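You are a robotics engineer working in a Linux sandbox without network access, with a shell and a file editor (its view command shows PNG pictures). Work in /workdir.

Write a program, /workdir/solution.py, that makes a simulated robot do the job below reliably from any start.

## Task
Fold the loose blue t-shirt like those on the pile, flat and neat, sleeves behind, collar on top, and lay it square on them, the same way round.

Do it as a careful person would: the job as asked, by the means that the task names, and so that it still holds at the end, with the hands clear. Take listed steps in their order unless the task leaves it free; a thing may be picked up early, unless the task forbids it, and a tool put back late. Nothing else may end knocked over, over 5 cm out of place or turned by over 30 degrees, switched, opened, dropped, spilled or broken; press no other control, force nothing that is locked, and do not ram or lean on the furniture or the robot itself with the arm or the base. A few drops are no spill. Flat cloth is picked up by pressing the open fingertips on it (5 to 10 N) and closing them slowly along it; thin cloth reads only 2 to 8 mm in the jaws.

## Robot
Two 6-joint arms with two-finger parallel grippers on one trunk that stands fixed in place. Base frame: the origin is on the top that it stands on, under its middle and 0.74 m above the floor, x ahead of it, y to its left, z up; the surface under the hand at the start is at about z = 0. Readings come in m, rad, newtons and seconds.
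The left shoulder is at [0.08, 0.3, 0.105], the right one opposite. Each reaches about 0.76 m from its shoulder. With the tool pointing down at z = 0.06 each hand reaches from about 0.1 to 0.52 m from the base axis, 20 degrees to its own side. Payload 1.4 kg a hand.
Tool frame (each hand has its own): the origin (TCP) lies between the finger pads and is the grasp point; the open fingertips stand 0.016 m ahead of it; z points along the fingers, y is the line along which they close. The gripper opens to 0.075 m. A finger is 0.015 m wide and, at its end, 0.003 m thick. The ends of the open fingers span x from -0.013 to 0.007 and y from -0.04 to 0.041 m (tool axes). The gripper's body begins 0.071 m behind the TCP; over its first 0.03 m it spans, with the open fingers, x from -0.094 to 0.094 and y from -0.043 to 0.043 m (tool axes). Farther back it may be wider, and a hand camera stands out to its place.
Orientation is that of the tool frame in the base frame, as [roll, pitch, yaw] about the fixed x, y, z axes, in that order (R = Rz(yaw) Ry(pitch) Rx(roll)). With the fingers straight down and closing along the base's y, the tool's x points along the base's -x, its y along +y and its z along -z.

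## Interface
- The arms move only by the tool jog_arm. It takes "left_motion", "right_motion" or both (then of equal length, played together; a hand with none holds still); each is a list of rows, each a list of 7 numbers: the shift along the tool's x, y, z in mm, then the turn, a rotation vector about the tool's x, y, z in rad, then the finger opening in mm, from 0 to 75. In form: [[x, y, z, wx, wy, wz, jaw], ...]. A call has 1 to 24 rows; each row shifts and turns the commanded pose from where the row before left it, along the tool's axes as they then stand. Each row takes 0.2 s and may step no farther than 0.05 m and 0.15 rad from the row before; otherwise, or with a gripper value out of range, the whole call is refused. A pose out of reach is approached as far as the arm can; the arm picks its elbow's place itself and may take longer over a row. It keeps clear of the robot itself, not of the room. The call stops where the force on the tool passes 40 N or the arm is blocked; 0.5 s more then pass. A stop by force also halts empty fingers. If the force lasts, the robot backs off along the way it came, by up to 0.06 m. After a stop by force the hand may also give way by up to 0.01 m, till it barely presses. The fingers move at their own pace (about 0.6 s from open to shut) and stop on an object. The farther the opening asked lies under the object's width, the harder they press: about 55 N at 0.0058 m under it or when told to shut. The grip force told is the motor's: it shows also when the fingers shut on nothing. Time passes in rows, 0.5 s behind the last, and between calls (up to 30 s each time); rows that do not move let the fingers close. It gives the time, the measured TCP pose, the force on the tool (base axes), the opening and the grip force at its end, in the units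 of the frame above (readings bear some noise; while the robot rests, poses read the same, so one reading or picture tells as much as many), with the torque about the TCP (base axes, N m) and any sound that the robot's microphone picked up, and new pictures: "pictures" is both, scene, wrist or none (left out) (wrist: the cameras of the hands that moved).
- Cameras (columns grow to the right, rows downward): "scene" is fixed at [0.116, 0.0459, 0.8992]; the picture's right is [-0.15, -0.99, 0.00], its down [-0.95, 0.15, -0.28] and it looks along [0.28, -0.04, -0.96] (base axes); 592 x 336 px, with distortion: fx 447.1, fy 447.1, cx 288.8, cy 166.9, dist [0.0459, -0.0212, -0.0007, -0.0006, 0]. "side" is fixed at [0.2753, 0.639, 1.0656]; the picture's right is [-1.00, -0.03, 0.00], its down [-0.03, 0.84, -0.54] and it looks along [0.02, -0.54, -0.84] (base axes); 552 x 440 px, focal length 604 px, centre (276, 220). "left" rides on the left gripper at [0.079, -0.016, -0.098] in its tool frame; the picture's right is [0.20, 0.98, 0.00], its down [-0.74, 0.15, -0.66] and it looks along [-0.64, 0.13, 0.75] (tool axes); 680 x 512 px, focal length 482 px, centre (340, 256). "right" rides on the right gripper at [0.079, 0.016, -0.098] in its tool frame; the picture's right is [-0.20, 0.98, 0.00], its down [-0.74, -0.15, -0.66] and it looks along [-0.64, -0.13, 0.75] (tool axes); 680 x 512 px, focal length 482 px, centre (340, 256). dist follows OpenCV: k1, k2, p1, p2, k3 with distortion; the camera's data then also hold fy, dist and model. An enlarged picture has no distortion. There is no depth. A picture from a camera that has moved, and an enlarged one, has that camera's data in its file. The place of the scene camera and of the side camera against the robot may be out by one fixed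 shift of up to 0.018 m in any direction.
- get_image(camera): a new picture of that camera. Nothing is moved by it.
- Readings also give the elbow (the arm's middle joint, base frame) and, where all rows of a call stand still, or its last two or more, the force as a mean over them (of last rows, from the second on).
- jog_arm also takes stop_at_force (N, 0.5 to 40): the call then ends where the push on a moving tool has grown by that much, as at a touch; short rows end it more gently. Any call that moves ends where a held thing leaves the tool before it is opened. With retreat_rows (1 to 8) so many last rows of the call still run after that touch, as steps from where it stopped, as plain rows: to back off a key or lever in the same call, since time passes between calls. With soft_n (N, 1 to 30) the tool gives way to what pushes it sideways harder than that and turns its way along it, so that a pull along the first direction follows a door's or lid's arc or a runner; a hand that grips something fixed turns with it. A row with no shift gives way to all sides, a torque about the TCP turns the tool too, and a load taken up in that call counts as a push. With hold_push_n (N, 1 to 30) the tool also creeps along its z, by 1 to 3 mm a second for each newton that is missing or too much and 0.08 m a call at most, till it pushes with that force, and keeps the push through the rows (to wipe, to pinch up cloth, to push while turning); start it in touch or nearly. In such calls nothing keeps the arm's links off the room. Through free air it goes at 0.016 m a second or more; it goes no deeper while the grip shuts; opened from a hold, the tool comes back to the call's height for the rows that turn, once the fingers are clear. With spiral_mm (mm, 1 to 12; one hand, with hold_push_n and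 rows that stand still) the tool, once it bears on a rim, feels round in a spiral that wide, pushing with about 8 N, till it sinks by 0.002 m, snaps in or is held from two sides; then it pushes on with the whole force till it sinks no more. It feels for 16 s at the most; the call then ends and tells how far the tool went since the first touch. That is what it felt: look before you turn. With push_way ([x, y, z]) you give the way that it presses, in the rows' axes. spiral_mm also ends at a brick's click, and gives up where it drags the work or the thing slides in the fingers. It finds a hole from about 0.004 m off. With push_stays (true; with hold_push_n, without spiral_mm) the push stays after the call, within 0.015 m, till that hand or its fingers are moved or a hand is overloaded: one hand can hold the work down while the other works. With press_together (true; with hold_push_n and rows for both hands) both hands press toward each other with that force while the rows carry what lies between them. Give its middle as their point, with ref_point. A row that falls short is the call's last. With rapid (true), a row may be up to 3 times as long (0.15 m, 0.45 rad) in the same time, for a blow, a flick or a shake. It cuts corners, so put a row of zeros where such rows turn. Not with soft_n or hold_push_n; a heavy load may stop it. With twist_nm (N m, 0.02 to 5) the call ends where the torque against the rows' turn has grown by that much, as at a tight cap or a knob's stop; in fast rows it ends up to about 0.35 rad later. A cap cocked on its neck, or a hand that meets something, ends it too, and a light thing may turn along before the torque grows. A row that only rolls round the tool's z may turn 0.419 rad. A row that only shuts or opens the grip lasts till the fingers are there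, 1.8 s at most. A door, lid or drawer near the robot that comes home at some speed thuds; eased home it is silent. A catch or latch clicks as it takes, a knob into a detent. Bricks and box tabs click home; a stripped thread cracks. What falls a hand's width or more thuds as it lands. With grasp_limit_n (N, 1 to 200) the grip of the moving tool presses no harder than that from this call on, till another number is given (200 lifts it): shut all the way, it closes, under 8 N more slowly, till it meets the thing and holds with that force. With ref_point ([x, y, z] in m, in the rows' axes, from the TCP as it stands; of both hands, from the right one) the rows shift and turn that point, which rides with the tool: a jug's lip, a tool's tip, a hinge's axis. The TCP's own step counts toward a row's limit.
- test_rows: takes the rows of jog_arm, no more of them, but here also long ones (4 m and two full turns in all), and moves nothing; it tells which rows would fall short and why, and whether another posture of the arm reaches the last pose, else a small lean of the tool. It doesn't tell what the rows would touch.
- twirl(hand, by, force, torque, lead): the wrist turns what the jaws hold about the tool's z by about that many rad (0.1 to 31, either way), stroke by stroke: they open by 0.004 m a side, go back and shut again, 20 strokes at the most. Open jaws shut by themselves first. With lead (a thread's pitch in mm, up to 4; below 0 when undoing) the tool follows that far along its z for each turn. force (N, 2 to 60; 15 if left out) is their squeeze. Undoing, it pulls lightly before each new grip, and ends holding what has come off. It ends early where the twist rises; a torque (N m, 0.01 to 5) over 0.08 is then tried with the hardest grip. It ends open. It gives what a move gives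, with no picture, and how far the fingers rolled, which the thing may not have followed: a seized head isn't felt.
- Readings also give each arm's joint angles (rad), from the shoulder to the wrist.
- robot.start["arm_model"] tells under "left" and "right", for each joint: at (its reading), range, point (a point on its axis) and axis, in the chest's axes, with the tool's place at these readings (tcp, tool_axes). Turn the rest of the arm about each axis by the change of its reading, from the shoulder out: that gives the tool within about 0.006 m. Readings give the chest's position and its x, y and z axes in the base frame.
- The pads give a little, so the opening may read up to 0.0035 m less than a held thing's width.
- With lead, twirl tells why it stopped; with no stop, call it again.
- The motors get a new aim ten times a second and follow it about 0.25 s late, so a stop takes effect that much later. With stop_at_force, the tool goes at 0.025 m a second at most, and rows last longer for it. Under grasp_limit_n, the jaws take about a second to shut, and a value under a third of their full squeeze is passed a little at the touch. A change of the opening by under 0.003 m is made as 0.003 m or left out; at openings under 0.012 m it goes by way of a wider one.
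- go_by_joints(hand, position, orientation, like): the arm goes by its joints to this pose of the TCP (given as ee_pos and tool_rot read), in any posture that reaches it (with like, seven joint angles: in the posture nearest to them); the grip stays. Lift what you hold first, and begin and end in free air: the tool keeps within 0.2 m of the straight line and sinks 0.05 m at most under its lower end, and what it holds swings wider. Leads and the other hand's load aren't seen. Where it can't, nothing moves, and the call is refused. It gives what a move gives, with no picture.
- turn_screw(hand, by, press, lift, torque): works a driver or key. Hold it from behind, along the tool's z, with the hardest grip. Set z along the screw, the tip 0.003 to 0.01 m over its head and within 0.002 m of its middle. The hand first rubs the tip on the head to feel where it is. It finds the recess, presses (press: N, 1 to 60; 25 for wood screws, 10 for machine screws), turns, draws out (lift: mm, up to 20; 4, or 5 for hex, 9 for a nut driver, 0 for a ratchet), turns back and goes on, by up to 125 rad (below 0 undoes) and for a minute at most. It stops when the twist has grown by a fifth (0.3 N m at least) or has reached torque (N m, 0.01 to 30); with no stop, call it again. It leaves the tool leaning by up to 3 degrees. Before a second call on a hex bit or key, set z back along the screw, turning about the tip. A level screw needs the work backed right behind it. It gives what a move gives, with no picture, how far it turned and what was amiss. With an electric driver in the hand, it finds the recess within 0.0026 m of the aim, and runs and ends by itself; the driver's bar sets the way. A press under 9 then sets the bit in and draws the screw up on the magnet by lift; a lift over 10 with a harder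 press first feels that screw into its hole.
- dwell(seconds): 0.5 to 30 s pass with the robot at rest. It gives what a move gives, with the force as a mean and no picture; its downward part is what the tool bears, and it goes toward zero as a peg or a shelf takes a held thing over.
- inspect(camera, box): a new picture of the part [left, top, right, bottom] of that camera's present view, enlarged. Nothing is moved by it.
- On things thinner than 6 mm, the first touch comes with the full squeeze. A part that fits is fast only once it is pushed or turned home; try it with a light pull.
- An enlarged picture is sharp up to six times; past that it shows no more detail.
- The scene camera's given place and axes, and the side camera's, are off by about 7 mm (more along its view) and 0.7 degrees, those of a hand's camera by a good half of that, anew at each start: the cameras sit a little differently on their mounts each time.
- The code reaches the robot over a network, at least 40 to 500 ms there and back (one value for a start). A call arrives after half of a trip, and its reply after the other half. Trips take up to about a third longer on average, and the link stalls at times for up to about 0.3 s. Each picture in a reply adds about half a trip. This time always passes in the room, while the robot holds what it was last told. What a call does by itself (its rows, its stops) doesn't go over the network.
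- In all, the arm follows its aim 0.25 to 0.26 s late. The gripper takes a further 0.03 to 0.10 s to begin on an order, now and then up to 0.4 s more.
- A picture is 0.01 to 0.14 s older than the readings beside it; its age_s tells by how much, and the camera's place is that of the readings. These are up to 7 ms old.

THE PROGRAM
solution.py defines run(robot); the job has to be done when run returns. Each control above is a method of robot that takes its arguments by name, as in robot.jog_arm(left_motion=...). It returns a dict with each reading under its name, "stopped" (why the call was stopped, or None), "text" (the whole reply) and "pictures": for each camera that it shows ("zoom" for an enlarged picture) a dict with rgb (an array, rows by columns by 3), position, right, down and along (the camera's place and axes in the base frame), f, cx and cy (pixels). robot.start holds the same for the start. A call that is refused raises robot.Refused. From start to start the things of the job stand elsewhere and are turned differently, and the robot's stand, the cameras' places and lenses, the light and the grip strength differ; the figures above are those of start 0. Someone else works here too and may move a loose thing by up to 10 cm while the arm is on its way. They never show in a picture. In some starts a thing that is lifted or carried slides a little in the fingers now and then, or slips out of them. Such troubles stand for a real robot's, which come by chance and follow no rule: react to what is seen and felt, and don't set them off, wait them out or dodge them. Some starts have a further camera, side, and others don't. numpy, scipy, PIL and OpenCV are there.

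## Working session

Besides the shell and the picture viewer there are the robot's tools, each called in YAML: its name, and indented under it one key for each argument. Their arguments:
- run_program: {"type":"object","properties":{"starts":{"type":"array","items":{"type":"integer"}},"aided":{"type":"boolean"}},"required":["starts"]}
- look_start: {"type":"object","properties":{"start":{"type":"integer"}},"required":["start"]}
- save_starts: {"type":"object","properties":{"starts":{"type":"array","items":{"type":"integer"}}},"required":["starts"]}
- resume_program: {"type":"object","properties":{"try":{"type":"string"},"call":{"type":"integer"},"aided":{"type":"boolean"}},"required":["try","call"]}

Start 0 reads:
time: 0.0
left_ee_pos: [0.398, 0.2932, 0.1044]
left_tool_rot: [-3.128, -0.011, -3.133]
left_contact_force: [1.3, 0.4, -0.7]
left_torque: [0.02, -0.03, -0.02]
left_gripper_width: 0.075
left_finger_force: 0.2
left_joint angles: [0.01, 0.438, 0.0, 1.372, 1.34, 1.557, 0.019]
left_elbow: [0.1921, 0.2989, 0.344]
right_ee_pos: [0.3982, -0.2932, 0.1292]
right_tool_rot: [3.128, 0.005, 3.136]
right_contact_force: [0.1, 0.0, 0.7]
right_torque: [0.03, -0.02, -0.01]
right_gripper_width: 0.075
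right_finger_force: 0.2
right_joint angles: [0.01, 0.429, 0.0, 1.285, 1.422, 1.557, 0.016]
right_elbow: [0.19, -0.2991, 0.345]
chest position: [-0.0, -0.0002, 0.105]
chest axes: [[1.0, 0.0, 0.0], [0.0, 1.0, 0.0], [0.0, 0.0, 1.0]]
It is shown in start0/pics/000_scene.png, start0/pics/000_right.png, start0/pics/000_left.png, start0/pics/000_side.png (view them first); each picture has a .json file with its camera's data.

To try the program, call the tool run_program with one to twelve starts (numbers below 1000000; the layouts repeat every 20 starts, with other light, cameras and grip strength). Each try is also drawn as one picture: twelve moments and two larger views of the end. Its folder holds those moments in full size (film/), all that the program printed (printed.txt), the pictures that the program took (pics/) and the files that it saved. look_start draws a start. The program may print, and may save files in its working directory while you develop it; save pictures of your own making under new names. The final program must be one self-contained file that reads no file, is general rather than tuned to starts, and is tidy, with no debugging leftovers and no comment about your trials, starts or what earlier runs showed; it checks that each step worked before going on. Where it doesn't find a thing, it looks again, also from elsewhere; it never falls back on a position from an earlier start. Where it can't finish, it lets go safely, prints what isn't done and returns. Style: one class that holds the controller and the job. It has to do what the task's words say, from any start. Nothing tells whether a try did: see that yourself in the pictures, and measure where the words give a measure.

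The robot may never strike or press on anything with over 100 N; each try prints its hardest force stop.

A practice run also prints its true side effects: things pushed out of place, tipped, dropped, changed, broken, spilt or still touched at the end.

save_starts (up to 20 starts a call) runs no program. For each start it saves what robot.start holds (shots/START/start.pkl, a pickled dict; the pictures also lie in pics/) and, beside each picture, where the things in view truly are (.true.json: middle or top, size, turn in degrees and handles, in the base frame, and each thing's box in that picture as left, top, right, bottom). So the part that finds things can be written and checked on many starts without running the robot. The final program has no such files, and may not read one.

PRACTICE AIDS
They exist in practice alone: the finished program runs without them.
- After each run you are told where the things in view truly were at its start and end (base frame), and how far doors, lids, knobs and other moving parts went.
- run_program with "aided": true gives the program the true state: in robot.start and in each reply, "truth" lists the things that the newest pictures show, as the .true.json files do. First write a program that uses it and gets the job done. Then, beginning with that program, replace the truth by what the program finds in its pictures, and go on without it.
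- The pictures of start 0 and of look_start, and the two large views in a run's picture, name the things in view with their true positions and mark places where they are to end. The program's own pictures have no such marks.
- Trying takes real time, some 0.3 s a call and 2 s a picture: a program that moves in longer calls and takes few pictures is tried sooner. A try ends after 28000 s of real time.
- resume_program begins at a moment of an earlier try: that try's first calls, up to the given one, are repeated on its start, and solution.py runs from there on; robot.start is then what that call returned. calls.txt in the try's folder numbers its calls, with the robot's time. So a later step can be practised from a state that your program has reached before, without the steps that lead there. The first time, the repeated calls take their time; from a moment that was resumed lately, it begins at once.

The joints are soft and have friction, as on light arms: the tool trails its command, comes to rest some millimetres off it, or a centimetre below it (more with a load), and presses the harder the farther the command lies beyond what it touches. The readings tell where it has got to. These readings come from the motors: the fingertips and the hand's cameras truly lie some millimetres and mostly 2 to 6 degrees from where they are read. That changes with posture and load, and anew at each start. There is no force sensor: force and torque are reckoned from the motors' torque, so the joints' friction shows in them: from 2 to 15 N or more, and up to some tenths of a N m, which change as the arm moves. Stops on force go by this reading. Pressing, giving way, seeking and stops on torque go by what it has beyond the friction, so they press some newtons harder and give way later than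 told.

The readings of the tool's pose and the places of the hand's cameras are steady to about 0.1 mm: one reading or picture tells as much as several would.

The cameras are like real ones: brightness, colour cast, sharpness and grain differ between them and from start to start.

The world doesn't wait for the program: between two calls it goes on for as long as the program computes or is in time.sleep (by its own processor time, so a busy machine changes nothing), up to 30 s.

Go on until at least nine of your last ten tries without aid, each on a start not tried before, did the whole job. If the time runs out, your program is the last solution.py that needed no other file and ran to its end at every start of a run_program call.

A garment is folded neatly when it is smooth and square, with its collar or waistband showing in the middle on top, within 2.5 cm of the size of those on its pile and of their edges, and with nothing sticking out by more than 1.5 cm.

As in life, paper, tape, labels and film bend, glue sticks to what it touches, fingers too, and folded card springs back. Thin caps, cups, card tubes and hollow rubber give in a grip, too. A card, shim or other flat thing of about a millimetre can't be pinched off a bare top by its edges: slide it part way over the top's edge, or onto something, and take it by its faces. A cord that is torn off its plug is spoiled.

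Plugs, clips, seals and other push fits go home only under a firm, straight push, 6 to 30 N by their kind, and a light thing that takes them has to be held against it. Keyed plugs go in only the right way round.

```bash
cd /workdir; ls -laR . | head -50; cat start0/pics/*.json; nproc; free -g; python3 -c "import cv2, scipy, numpy; print(cv2.__version__, scipy.__version__, numpy.__version__)"
```

```text
.:
total 16
drwxr-xr-x  4 agent agent 4096 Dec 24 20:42 .
drwxr-xr-x 22 root  root  4096 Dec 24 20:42 ..
drwxr-xr-x  2 agent agent 4096 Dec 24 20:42 pics
drwxr-xr-x  3 agent agent 4096 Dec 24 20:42 start0

./pics:
total 8
drwxr-xr-x 2 agent agent 4096 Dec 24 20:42 .
drwxr-xr-x 4 agent agent 4096 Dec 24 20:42 ..

./start0:
total 12
drwxr-xr-x 3 agent agent 4096 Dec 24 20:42 .
drwxr-xr-x 4 agent agent 4096 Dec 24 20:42 ..
drwxr-xr-x 2 agent agent 4096 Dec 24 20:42 pics

./start0/pics:
total 1308
drwxr-xr-x 2 agent agent   4096 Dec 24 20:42 .
drwxr-xr-x 3 agent agent   4096 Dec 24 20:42 ..
-rw-r--r-- 1 agent agent    195 Jan  1  1970 000_left.json
-rw-r--r-- 1 agent agent 365681 Jan  1  1970 000_left.png
-rw-r--r-- 1 agent agent    200 Jan  1  1970 000_right.json
-rw-r--r-- 1 agent agent 324265 Jan  1  1970 000_right.png
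-rw-r--r-- 1 agent agent    273 Jan  1  1970 000_scene.json
-rw-r--r-- 1 agent agent 267056 Jan  1  1970 000_scene.png
-rw-r--r-- 1 agent agent    197 Jan  1  1970 000_side.json
-rw-r--r-- 1 agent agent 347416 Jan  1  1970 000_side.png
{"position": [0.3201, 0.2766, 0.204], "right": [-0.21, 0.9776, -0.011], "down": [0.7442, 0.1671, 0.6468], "along": [0.6341, 0.1278, -0.7626], "f": 481.8, "cx": 340.0, "cy": 256.0, "age_s": 0.019}{"position": [0.3183, -0.2774, 0.2265], "right": [0.2093, 0.9777, 0.0156], "down": [0.7347, -0.1677, 0.6574], "along": [0.6454, -0.1261, -0.7534], "f": 481.8, "cx": 340.0, "cy": 256.0, "age_s": 0.035}{"position": [0.116, 0.0459, 0.8992], "right": [-0.1537, -0.9881, 0.0], "down": [-0.9486, 0.1476, -0.28], "along": [0.2766, -0.043, -0.96], "f": 447.1, "cx": 288.8, "cy": 166.9, "fy": 447.1, "dist": [0.0459, -0.0212, -0.0007, -0.0006, 0], "model": "radial", "age_s": 0.062}{"position": [0.2753, 0.639, 1.0656], "right": [-0.9995, -0.0314, 0.0], "down": [-0.0264, 0.8431, -0.5372], "along": [0.0168, -0.5369, -0.8435], "f": 604.4, "cx": 276.0, "cy": 220.0, "age_s": 0.06}2
               total        used        free      shared  buff/cache   available
Mem:               3           0           3           0           0           3
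Swap:              0           0           0
4.12.0 1.16.1 2.3.5
```

View /workdir/start0/pics/000_scene.png

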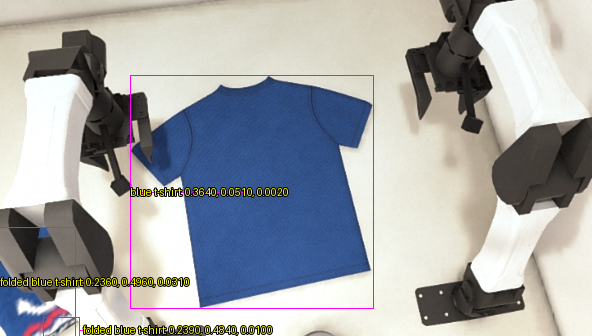

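View /workdir/start0/pics/000_side.png

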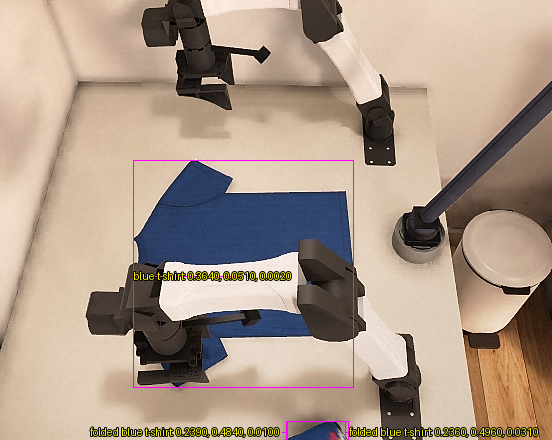

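View /workdir/start0/pics/000_left.png

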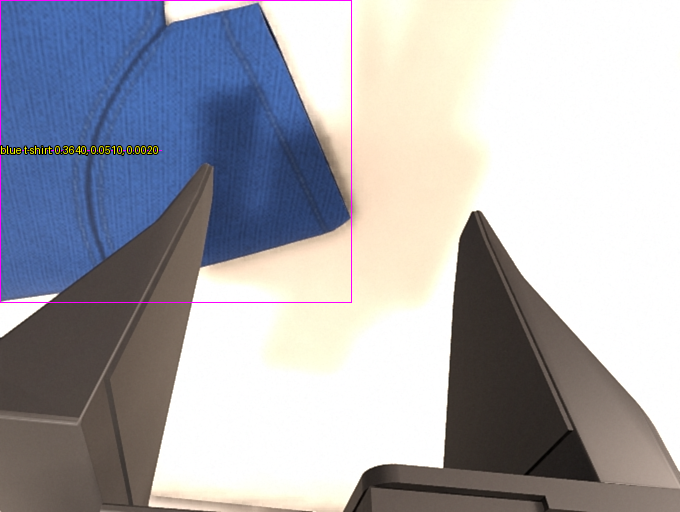

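View /workdir/start0/pics/000_right.png

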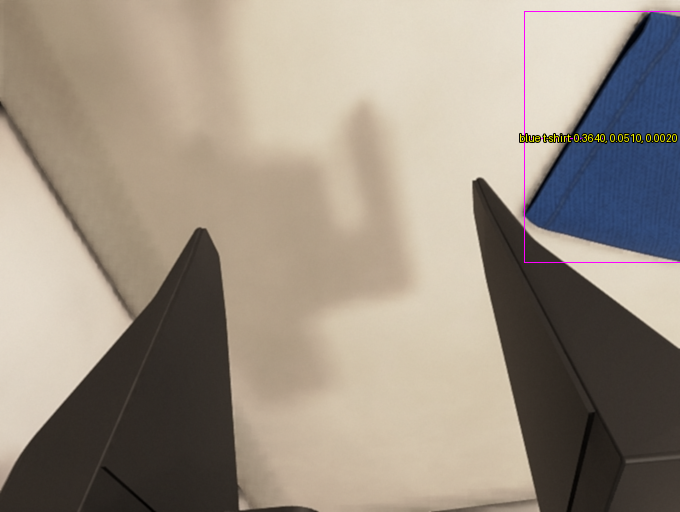

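save_starts:
  starts: [0,1,2,3,4,5,6,7,8,9,10,11,12,13,14,15,16,17,18,19]

```text
shots/0: start.pkl, pics/000_scene.true.json, pics/000_right.true.json, pics/000_left.true.json, pics/000_side.true.json
shots/1: start.pkl, pics/000_scene.true.json, pics/000_right.true.json, pics/000_left.true.json, pics/000_side.true.json
shots/2: start.pkl, pics/000_scene.true.json, pics/000_right.true.json, pics/000_left.true.json, pics/000_side.true.json
shots/3: start.pkl, pics/000_scene.true.json, pics/000_right.true.json, pics/000_left.true.json, pics/000_side.true.json
shots/4: start.pkl, pics/000_scene.true.json, pics/000_right.true.json, pics/000_left.true.json, pics/000_side.true.json
shots/5: start.pkl, pics/000_scene.true.json, pics/000_right.true.json, pics/000_left.true.json, pics/000_side.true.json
shots/6: start.pkl, pics/000_scene.true.json, pics/000_right.true.json, pics/000_left.true.json, pics/000_side.true.json
shots/7: start.pkl, pics/000_scene.true.json, pics/000_right.true.json, pics/000_left.true.json, pics/000_side.true.json
shots/8: start.pkl, pics/000_scene.true.json, pics/000_right.true.json, pics/000_left.true.json, pics/000_side.true.json
shots/9: start.pkl, pics/000_scene.true.json, pics/000_right.true.json, pics/000_left.true.json, pics/000_side.true.json
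shots/10: start.pkl, pics/000_scene.true.json, pics/000_right.true.json, pics/000_left.true.json, pics/000_side.true.json
shots/11: start.pkl, pics/000_scene.true.json, pics/000_right.true.json, pics/000_left.true.json, pics/000_side.true.json
shots/12: start.pkl, pics/000_scene.true.json, pics/000_right.true.json, pics/000_left.true.json, pics/000_side.true.json
shots/13: start.pkl, pics/000_scene.true.json, pics/000_right.true.json, pics/000_left.true.json, pics/000_side.true.json
shots/14: start.pkl, pics/000_scene.true.json, pics/000_right.true.json, pics/000_left.true.json, pics/000_side.true.json
shots/15: start.pkl, pics/000_scene.true.json, pics/000_right.true.json, pics/000_left.true.json, pics/000_side.true.json
shots/16: start.pkl, pics/000_scene.true.json, pics/000_right.true.json, pics/000_left.true.json, pics/000_side.true.json
shots/17: start.pkl, pics/000_scene.true.json, pics/000_right.true.json, pics/000_left.true.json, pics/000_side.true.json
shots/18: start.pkl, pics/000_scene.true.json, pics/000_right.true.json, pics/000_left.true.json, pics/000_side.true.json
shots/19: start.pkl, pics/000_scene.true.json, pics/000_right.true.json, pics/000_left.true.json, pics/000_side.true.json
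```

look_start:
  start: 1

```text
time: 0.0
left_ee_pos: [0.3975, 0.2936, 0.112]
left_tool_rot: [-3.129, -0.012, -3.133]
left_contact_force: [0.2, 0.2, 0.2]
left_torque: [-0.04, 0.02, -0.03]
left_gripper_width: 0.0749
left_finger_force: 0.0
left_joint angles: [0.01, 0.44, 0.0, 1.34, 1.374, 1.559, 0.019]
left_elbow: [0.192, 0.2988, 0.3441]
right_ee_pos: [0.3986, -0.294, 0.1213]
right_tool_rot: [3.129, -0.017, 3.131]
right_contact_force: [0.2, 0.2, 0.3]
right_torque: [0.0, 0.0, -0.05]
right_gripper_width: 0.0749
right_finger_force: 0.0
right_joint angles: [0.009, 0.452, 0.0, 1.286, 1.421, 1.559, 0.017]
right_elbow: [0.195, -0.2989, 0.3423]
chest position: [-0.0002, 0.0003, 0.1051]
chest axes: [[1.0, 0.0, 0.0], [0.0, 1.0, 0.0], [0.0, 0.0, 1.0]]
pictures: runs/002_start1/pics/000_scene.png, runs/002_start1/pics/000_right.png, runs/002_start1/pics/000_left.png, runs/002_start1/pics/000_side.png
```

```bash
cd /workdir; ls shots/0 shots/0/pics; for s in 0 1 2; do for c in scene side left right; do echo $s $c; cat shots/$s/pics/000_$c.true.json; echo; done; done; python3 -c "
import pickle
d=pickle.load(open('shots/0/start.pkl','rb'))
for k,v in d.items():
    if k=='pictures':
        for c,p in v.items(): print(c,{a:(b if a!='rgb' else b.shape) for a,b in p.items()})
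    else: print(k,repr(v))
"
```

```text
shots/0:
pics
start.pkl

shots/0/pics:
000_left.json
000_left.png
000_left.true.json
000_right.json
000_right.png
000_right.true.json
000_scene.json
000_scene.png
000_scene.true.json
000_side.json
000_side.png
000_side.true.json
0 scene
{"time_s": 0.0, "things": [{"name": "blue t-shirt", "centre": [0.364, 0.051, 0.002], "corners": [[0.491, -0.195, 0.003], [0.467, 0.309, 0.003], [0.125, 0.207, 0.002], [0.141, -0.126, 0.002]], "top_z": 0.008, "own_corners": [[0.141, -0.126, 0.002], [0.125, 0.207, 0.002], [0.467, 0.309, 0.003], [0.491, -0.195, 0.003]], "lies_open": 1.0, "neck": [0.567, 0.061, 0.002], "box": [130, 75, 373, 308]}, {"name": "folded blue t-shirt", "centre": [0.236, 0.496, 0.031], "size": [0.189, 0.229, 0.021], "yaw": -62.0, "tilt": 0, "foot_top_z": [0.021, 0.042], "box": [-17, 227, 75, 339]}, {"name": "folded blue t-shirt", "centre": [0.239, 0.484, 0.01], "size": [0.189, 0.229, 0.021], "yaw": -64.0, "tilt": 0, "foot_top_z": [-0.002, 0.022], "box": [43, 317, 79, 339]}]}
0 side
{"time_s": 0.0, "things": [{"name": "blue t-shirt", "centre": [0.364, 0.051, 0.002], "corners": [[0.491, -0.195, 0.003], [0.467, 0.309, 0.003], [0.125, 0.207, 0.002], [0.141, -0.126, 0.002]], "top_z": 0.008, "own_corners": [[0.141, -0.126, 0.002], [0.125, 0.207, 0.002], [0.467, 0.309, 0.003], [0.491, -0.195, 0.003]], "lies_open": 1.0, "neck": [0.567, 0.061, 0.002], "box": [133, 160, 353, 387]}, {"name": "folded blue t-shirt", "centre": [0.236, 0.496, 0.031], "size": [0.189, 0.229, 0.021], "yaw": -62.0, "tilt": 0, "foot_top_z": [0.021, 0.042], "box": [287, 421, 345, 440]}, {"name": "folded blue t-shirt", "centre": [0.239, 0.484, 0.01], "size": [0.189, 0.229, 0.021], "yaw": -64.0, "tilt": 0, "foot_top_z": [-0.002, 0.022], "box": [286, 421, 348, 440]}]}
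0 left
{"time_s": 0.0, "things": [{"name": "blue t-shirt", "centre": [0.364, 0.051, 0.002], "corners": [[0.491, -0.195, 0.003], [0.467, 0.309, 0.003], [0.125, 0.207, 0.002], [0.141, -0.126, 0.002]], "top_z": 0.008, "own_corners": [[0.141, -0.126, 0.002], [0.125, 0.207, 0.002], [0.467, 0.309, 0.003], [0.491, -0.195, 0.003]], "lies_open": 1.0, "neck": [0.567, 0.061, 0.002], "box": [0, 0, 351, 302]}, {"name": "folded blue t-shirt", "centre": [0.236, 0.496, 0.031], "size": [0.189, 0.229, 0.021], "yaw": -62.0, "tilt": 0, "foot_top_z": [0.021, 0.042]}, {"name": "folded blue t-shirt", "centre": [0.239, 0.484, 0.01], "size": [0.189, 0.229, 0.021], "yaw": -64.0, "tilt": 0, "foot_top_z": [-0.002, 0.022]}]}
0 right
{"time_s": 0.0, "things": [{"name": "blue t-shirt", "centre": [0.364, 0.051, 0.002], "corners": [[0.491, -0.195, 0.003], [0.467, 0.309, 0.003], [0.125, 0.207, 0.002], [0.141, -0.126, 0.002]], "top_z": 0.008, "own_corners": [[0.141, -0.126, 0.002], [0.125, 0.207, 0.002], [0.467, 0.309, 0.003], [0.491, -0.195, 0.003]], "lies_open": 1.0, "neck": [0.567, 0.061, 0.002], "box": [524, 11, 680, 262]}, {"name": "folded blue t-shirt", "centre": [0.236, 0.496, 0.031], "size": [0.189, 0.229, 0.021], "yaw": -62.0, "tilt": 0, "foot_top_z": [0.021, 0.042]}, {"name": "folded blue t-shirt", "centre": [0.239, 0.484, 0.01], "size": [0.189, 0.229, 0.021], "yaw": -64.0, "tilt": 0, "foot_top_z": [-0.002, 0.022]}]}
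1 scene
{"time_s": 0.0, "things": [{"name": "blue t-shirt", "centre": [0.369, -0.043, 0.002], "corners": [[0.52, -0.275, 0.003], [0.445, 0.224, 0.003], [0.115, 0.087, 0.002], [0.165, -0.242, 0.002]], "top_z": 0.008, "own_corners": [[0.165, -0.242, 0.002], [0.115, 0.087, 0.002], [0.445, 0.224, 0.003], [0.52, -0.275, 0.003]], "lies_open": 1.0, "neck": [0.57, -0.013, 0.002], "box": [109, 104, 363, 329]}, {"name": "folded blue t-shirt", "centre": [0.235, 0.492, 0.031], "size": [0.189, 0.229, 0.021], "yaw": -84.0, "tilt": 0, "foot_top_z": [0.021, 0.042], "box": [499, 159, 563, 270]}, {"name": "folded blue t-shirt", "centre": [0.237, 0.488, 0.01], "size": [0.189, 0.229, 0.021], "yaw": -87.0, "tilt": 0, "foot_top_z": [-0.002, 0.022], "box": [455, 193, 528, 266]}]}
1 side
{"time_s": 0.0, "things": [{"name": "blue t-shirt", "centre": [0.369, -0.043, 0.002], "corners": [[0.52, -0.275, 0.003], [0.445, 0.224, 0.003], [0.115, 0.087, 0.002], [0.165, -0.242, 0.002]], "top_z": 0.008, "own_corners": [[0.165, -0.242, 0.002], [0.115, 0.087, 0.002], [0.445, 0.224, 0.003], [0.52, -0.275, 0.003]], "lies_open": 1.0, "neck": [0.57, -0.013, 0.002], "box": [96, 114, 322, 309]}, {"name": "folded blue t-shirt", "centre": [0.235, 0.492, 0.031], "size": [0.189, 0.229, 0.021], "yaw": -84.0, "tilt": 0, "foot_top_z": [0.021, 0.042], "box": [239, 382, 381, 440]}, {"name": "folded blue t-shirt", "centre": [0.237, 0.488, 0.01], "size": [0.189, 0.229, 0.021], "yaw": -87.0, "tilt": 0, "foot_top_z": [-0.002, 0.022], "box": [250, 384, 381, 437]}]}
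1 left
{"time_s": 0.0, "things": [{"name": "blue t-shirt", "centre": [0.369, -0.043, 0.002], "corners": [[0.52, -0.275, 0.003], [0.445, 0.224, 0.003], [0.115, 0.087, 0.002], [0.165, -0.242, 0.002]], "top_z": 0.008, "own_corners": [[0.165, -0.242, 0.002], [0.115, 0.087, 0.002], [0.445, 0.224, 0.003], [0.52, -0.275, 0.003]], "lies_open": 1.0, "neck": [0.57, -0.013, 0.002], "box": [0, 0, 196, 243]}, {"name": "folded blue t-shirt", "centre": [0.235, 0.492, 0.031], "size": [0.189, 0.229, 0.021], "yaw": -84.0, "tilt": 0, "foot_top_z": [0.021, 0.042]}, {"name": "folded blue t-shirt", "centre": [0.237, 0.488, 0.01], "size": [0.189, 0.229, 0.021], "yaw": -87.0, "tilt": 0, "foot_top_z": [-0.002, 0.022]}]}
1 right
{"time_s": 0.0, "things": [{"name": "blue t-shirt", "centre": [0.369, -0.043, 0.002], "corners": [[0.52, -0.275, 0.003], [0.445, 0.224, 0.003], [0.115, 0.087, 0.002], [0.165, -0.242, 0.002]], "top_z": 0.008, "own_corners": [[0.165, -0.242, 0.002], [0.115, 0.087, 0.002], [0.445, 0.224, 0.003], [0.52, -0.275, 0.003]], "lies_open": 1.0, "neck": [0.57, -0.013, 0.002], "box": [399, 0, 680, 302]}, {"name": "folded blue t-shirt", "centre": [0.235, 0.492, 0.031], "size": [0.189, 0.229, 0.021], "yaw": -84.0, "tilt": 0, "foot_top_z": [0.021, 0.042]}, {"name": "folded blue t-shirt", "centre": [0.237, 0.488, 0.01], "size": [0.189, 0.229, 0.021], "yaw": -87.0, "tilt": 0, "foot_top_z": [-0.002, 0.022]}]}
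2 scene
{"time_s": 0.0, "things": [{"name": "blue t-shirt", "centre": [0.317, 0.018, 0.002], "corners": [[0.502, 0.225, 0.003], [0.145, 0.246, 0.002], [0.046, -0.072, 0.002], [0.351, -0.257, 0.003]], "top_z": 0.01, "own_corners": [[0.046, -0.072, 0.002], [0.145, 0.246, 0.002], [0.502, 0.225, 0.003], [0.351, -0.257, 0.003]], "lies_open": 1.0, "neck": [0.51, -0.042, 0.002], "box": [181, 54, 413, 266]}, {"name": "folded blue t-shirt", "centre": [0.255, 0.529, 0.031], "size": [0.189, 0.229, 0.021], "yaw": -62.0, "tilt": 0, "foot_top_z": [0.021, 0.042], "box": [-16, 165, 97, 281]}, {"name": "folded blue t-shirt", "centre": [0.257, 0.517, 0.01], "size": [0.189, 0.229, 0.021], "yaw": -65.0, "tilt": 0, "foot_top_z": [-0.002, 0.022], "box": [34, 159, 103, 282]}]}
2 side
{"time_s": 0.0, "things": [{"name": "blue t-shirt", "centre": [0.317, 0.018, 0.002], "corners": [[0.502, 0.225, 0.003], [0.145, 0.246, 0.002], [0.046, -0.072, 0.002], [0.351, -0.257, 0.003]], "top_z": 0.01, "own_corners": [[0.046, -0.072, 0.002], [0.145, 0.246, 0.002], [0.502, 0.225, 0.003], [0.351, -0.257, 0.003]], "lies_open": 1.0, "neck": [0.51, -0.042, 0.002], "box": [143, 240, 386, 377]}, {"name": "folded blue t-shirt", "centre": [0.255, 0.529, 0.031], "size": [0.189, 0.229, 0.021], "yaw": -62.0, "tilt": 0, "foot_top_z": [0.021, 0.042], "box": [0, 356, 127, 440]}, {"name": "folded blue t-shirt", "centre": [0.257, 0.517, 0.01], "size": [0.189, 0.229, 0.021], "yaw": -65.0, "tilt": 0, "foot_top_z": [-0.002, 0.022], "box": [92, 398, 134, 440]}]}
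2 left
{"time_s": 0.0, "things": [{"name": "blue t-shirt", "centre": [0.317, 0.018, 0.002], "corners": [[0.502, 0.225, 0.003], [0.145, 0.246, 0.002], [0.046, -0.072, 0.002], [0.351, -0.257, 0.003]], "top_z": 0.01, "own_corners": [[0.046, -0.072, 0.002], [0.145, 0.246, 0.002], [0.502, 0.225, 0.003], [0.351, -0.257, 0.003]], "lies_open": 1.0, "neck": [0.51, -0.042, 0.002], "box": [0, 0, 185, 217]}, {"name": "folded blue t-shirt", "centre": [0.255, 0.529, 0.031], "size": [0.189, 0.229, 0.021], "yaw": -62.0, "tilt": 0, "foot_top_z": [0.021, 0.042]}, {"name": "folded blue t-shirt", "centre": [0.257, 0.517, 0.01], "size": [0.189, 0.229, 0.021], "yaw": -65.0, "tilt": 0, "foot_top_z": [-0.002, 0.022]}]}
2 right
{"time_s": 0.0, "things": [{"name": "blue t-shirt", "centre": [0.317, 0.018, 0.002], "corners": [[0.502, 0.225, 0.003], [0.145, 0.246, 0.002], [0.046, -0.072, 0.002], [0.351, -0.257, 0.003]], "top_z": 0.01, "own_corners": [[0.046, -0.072, 0.002], [0.145, 0.246, 0.002], [0.502, 0.225, 0.003], [0.351, -0.257, 0.003]], "lies_open": 1.0, "neck": [0.51, -0.042, 0.002], "box": [474, 0, 680, 143]}, {"name": "folded blue t-shirt", "centre": [0.255, 0.529, 0.031], "size": [0.189, 0.229, 0.021], "yaw": -62.0, "tilt": 0, "foot_top_z": [0.021, 0.042]}, {"name": "folded blue t-shirt", "centre": [0.257, 0.517, 0.01], "size": [0.189, 0.229, 0.021], "yaw": -65.0, "tilt": 0, "foot_top_z": [-0.002, 0.022]}]}
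stopped None
text 'time: 0.0\nleft_ee_pos: [0.398, 0.2932, 0.1044]\nleft_tool_rot: [-3.128, -0.011, -3.133]\nleft_contact_force: [1.3, 0.4, -0.7]\nleft_torque: [0.02, -0.03, -0.02]\nleft_gripper_width: 0.075\nleft_finger_force: 0.2\nleft_joint angles: [0.01, 0.438, 0.0, 1.372, 1.34, 1.557, 0.019]\nleft_elbow: [0.1921, 0.2989, 0.344]\nright_ee_pos: [0.3982, -0.2932, 0.1292]\nright_tool_rot: [3.128, 0.005, 3.136]\nright_contact_force: [0.1, 0.0, 0.7]\nright_torque: [0.03, -0.02, -0.01]\nright_gripper_width: 0.075\nright_finger_force: 0.2\nright_joint angles: [0.01, 0.429, 0.0, 1.285, 1.422, 1.557, 0.016]\nright_elbow: [0.19, -0.2991, 0.345]\nchest position: [-0.0, -0.0002, 0.105]\nchest axes: [[1.0, 0.0, 0.0], [0.0, 1.0, 0.0], [0.0, 0.0, 1.0]]'
time 0.0
left_ee_pos [0.398, 0.2932, 0.1044]
left_tool_rot [-3.128, -0.011, -3.133]
left_contact_force [1.3, 0.4, -0.7]
left_torque [0.02, -0.03, -0.02]
left_gripper_width 0.075
left_finger_force 0.2
left_joint angles [0.01, 0.438, 0.0, 1.372, 1.34, 1.557, 0.019]
left_elbow [0.1921, 0.2989, 0.344]
right_ee_pos [0.3982, -0.2932, 0.1292]
right_tool_rot [3.128, 0.005, 3.136]
right_contact_force [0.1, 0.0, 0.7]
right_torque [0.03, -0.02, -0.01]
right_gripper_width 0.075
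right_finger_force 0.2
right_joint angles [0.01, 0.429, 0.0, 1.285, 1.422, 1.557, 0.016]
right_elbow [0.19, -0.2991, 0.345]
chest position [-0.0, -0.0002, 0.105]
chest axes [[1.0, 0.0, 0.0], [0.0, 1.0, 0.0], [0.0, 0.0, 1.0]]
scene {'position': array([0.116 , 0.0459, 0.8992]), 'right': array([-0.1537, -0.9881,  0.    ]), 'down': array([-0.9486,  0.1476, -0.28  ]), 'along': array([ 0.2766, -0.043 , -0.96  ]), 'f': 447.1, 'cx': 288.8, 'cy': 166.9, 'fy': 447.1, 'dist': array([ 0.0459, -0.0212, -0.0007, -0.0006,  0.    ]), 'model': 'radial', 'age_s': 0.062, 'rgb': (336, 592, 3)}
right {'position': array([ 0.3183, -0.2774,  0.2265]), 'right': array([0.2093, 0.9777, 0.0156]), 'down': array([ 0.7347, -0.1677,  0.6574]), 'along': array([ 0.6454, -0.1261, -0.7534]), 'f': 481.8, 'cx': 340.0, 'cy': 256.0, 'age_s': 0.035, 'rgb': (512, 680, 3)}
left {'position': array([0.3201, 0.2766, 0.204 ]), 'right': array([-0.21  ,  0.9776, -0.011 ]), 'down': array([0.7442, 0.1671, 0.6468]), 'along': array([ 0.6341,  0.1278, -0.7626]), 'f': 481.8, 'cx': 340.0, 'cy': 256.0, 'age_s': 0.019, 'rgb': (512, 680, 3)}
side {'position': array([0.2753, 0.639 , 1.0656]), 'right': array([-0.9995, -0.0314,  0.    ]), 'down': array([-0.0264,  0.8431, -0.5372]), 'along': array([ 0.0168, -0.5369, -0.8435]), 'f': 604.4, 'cx': 276.0, 'cy': 220.0, 'age_s': 0.06, 'rgb': (440, 552, 3)}
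arm_model {'left': {'at': [0.01082, 0.43843, 0.0, 1.37218, 1.34076, 1.55614, 0.01902], 'range': [[-2.58309, 3.01942], [-1.53589, 2.05949], [0.0, 0.0], [0.03491, 3.05433], [-1.53589, 1.53589], [0.03491, 3.10669], [-2.05949, 2.05949]], 'point': [[0.06, 0.3, -0.0409], [0.08, 0.2998, 0.0], [0.08, 0.2998, 0.0], [0.192, 0.2985, 0.2391], [0.4443, 0.2958, 0.2392], [0.483, 0.2954, 0.1648], [0.4432, 0.2953, 0.1299]], 'axis': [[0.0, 0.0, -1.0], [0.0108, 0.9999, 0.0], [0.0, 0.0, 0.0], [0.0108, 0.9999, 0.0], [0.0108, 0.9999, 0.0], [0.9999, -0.0108, -0.0097], [0.0098, 0.0145, 0.9998]], 'slides': [False, False, False, False, False, False, False], 'tcp': [0.3979, 0.2931, -0.0006], 'tool_axes': [[-0.9999, -0.0082, 0.01], [-0.0083, 0.9999, -0.0144], [-0.0098, -0.0145, -0.9998]]}, 'right': {'at': [0.011, 0.42953, 0.0, 1.28404, 1.42279, 1.55666, 0.01658], 'range': [[-2.58309, 3.01942], [-1.53589, 2.05949], [0.0, 0.0], [0.03491, 3.05433], [-1.53589, 1.53589], [0.03491, 3.10669], [-2.05949, 2.05949]], 'point': [[0.06, -0.3, -0.0409], [0.08, -0.2998, 0.0], [0.08, -0.2998, 0.0], [0.1899, -0.2985, 0.2401], [0.4409, -0.2958, 0.2646], [0.4808, -0.2953, 0.1908], [0.4415, -0.2953, 0.1553]], 'axis': [[0.0, 0.0, 1.0], [-0.0111, 0.9999, 0.0], [0.0, 0.0, 0.0], [-0.0111, 0.9999, 0.0], [-0.0111, 0.9999, 0.0], [-0.9999, -0.0111, -0.0052], [0.0051, 0.0142, -0.9999]], 'slides': [False, False, False, False, False, False, False], 'tcp': [0.3982, -0.2932, 0.0241], 'tool_axes': [[-1.0, 0.0054, -0.005], [0.0054, 0.9999, 0.0142], [0.0051, 0.0142, -0.9999]]}}
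```

```bash
cd /workdir; mkdir -p tmp; python3 -c "
import cv2,numpy as np
for name in ['scene','side']:
  for k in range(2):
    ims=[cv2.imread(f'shots/{s}/pics/000_{name}.png') for s in range(k*10,k*10+10)]
    print([i.shape for i in ims])
    H=max(i.shape[0] for i in ims);W=max(i.shape[1] for i in ims)
    M=np.zeros((H*4,W*3,3),np.uint8)
    for j,i in enumerate(ims):
        cv2.putText(i,str(k*10+j),(5,25),0,0.8,(0,0,255),2)
        M[(j//3)*H:(j//3)*H+i.shape[0],(j%3)*W:(j%3)*W+i.shape[1]]=i
    cv2.imwrite(f'tmp/m_{name}{k}.png',M)
"
```

```text
[(336, 592, 3), (336, 592, 3), (336, 592, 3), (336, 592, 3), (336, 592, 3), (336, 592, 3), (336, 592, 3), (336, 592, 3), (336, 592, 3), (336, 592, 3)]
[(336, 592, 3), (336, 592, 3), (336, 592, 3), (336, 592, 3), (336, 592, 3), (336, 592, 3), (336, 592, 3), (336, 592, 3), (336, 592, 3), (336, 592, 3)]
[(440, 552, 3), (440, 552, 3), (440, 552, 3), (440, 552, 3), (440, 552, 3), (440, 552, 3), (440, 552, 3), (440, 552, 3), (440, 552, 3), (440, 552, 3)]
[(440, 552, 3), (440, 552, 3), (440, 552, 3), (440, 552, 3), (440, 552, 3), (440, 552, 3), (440, 552, 3), (440, 552, 3), (440, 552, 3), (440, 552, 3)]
```

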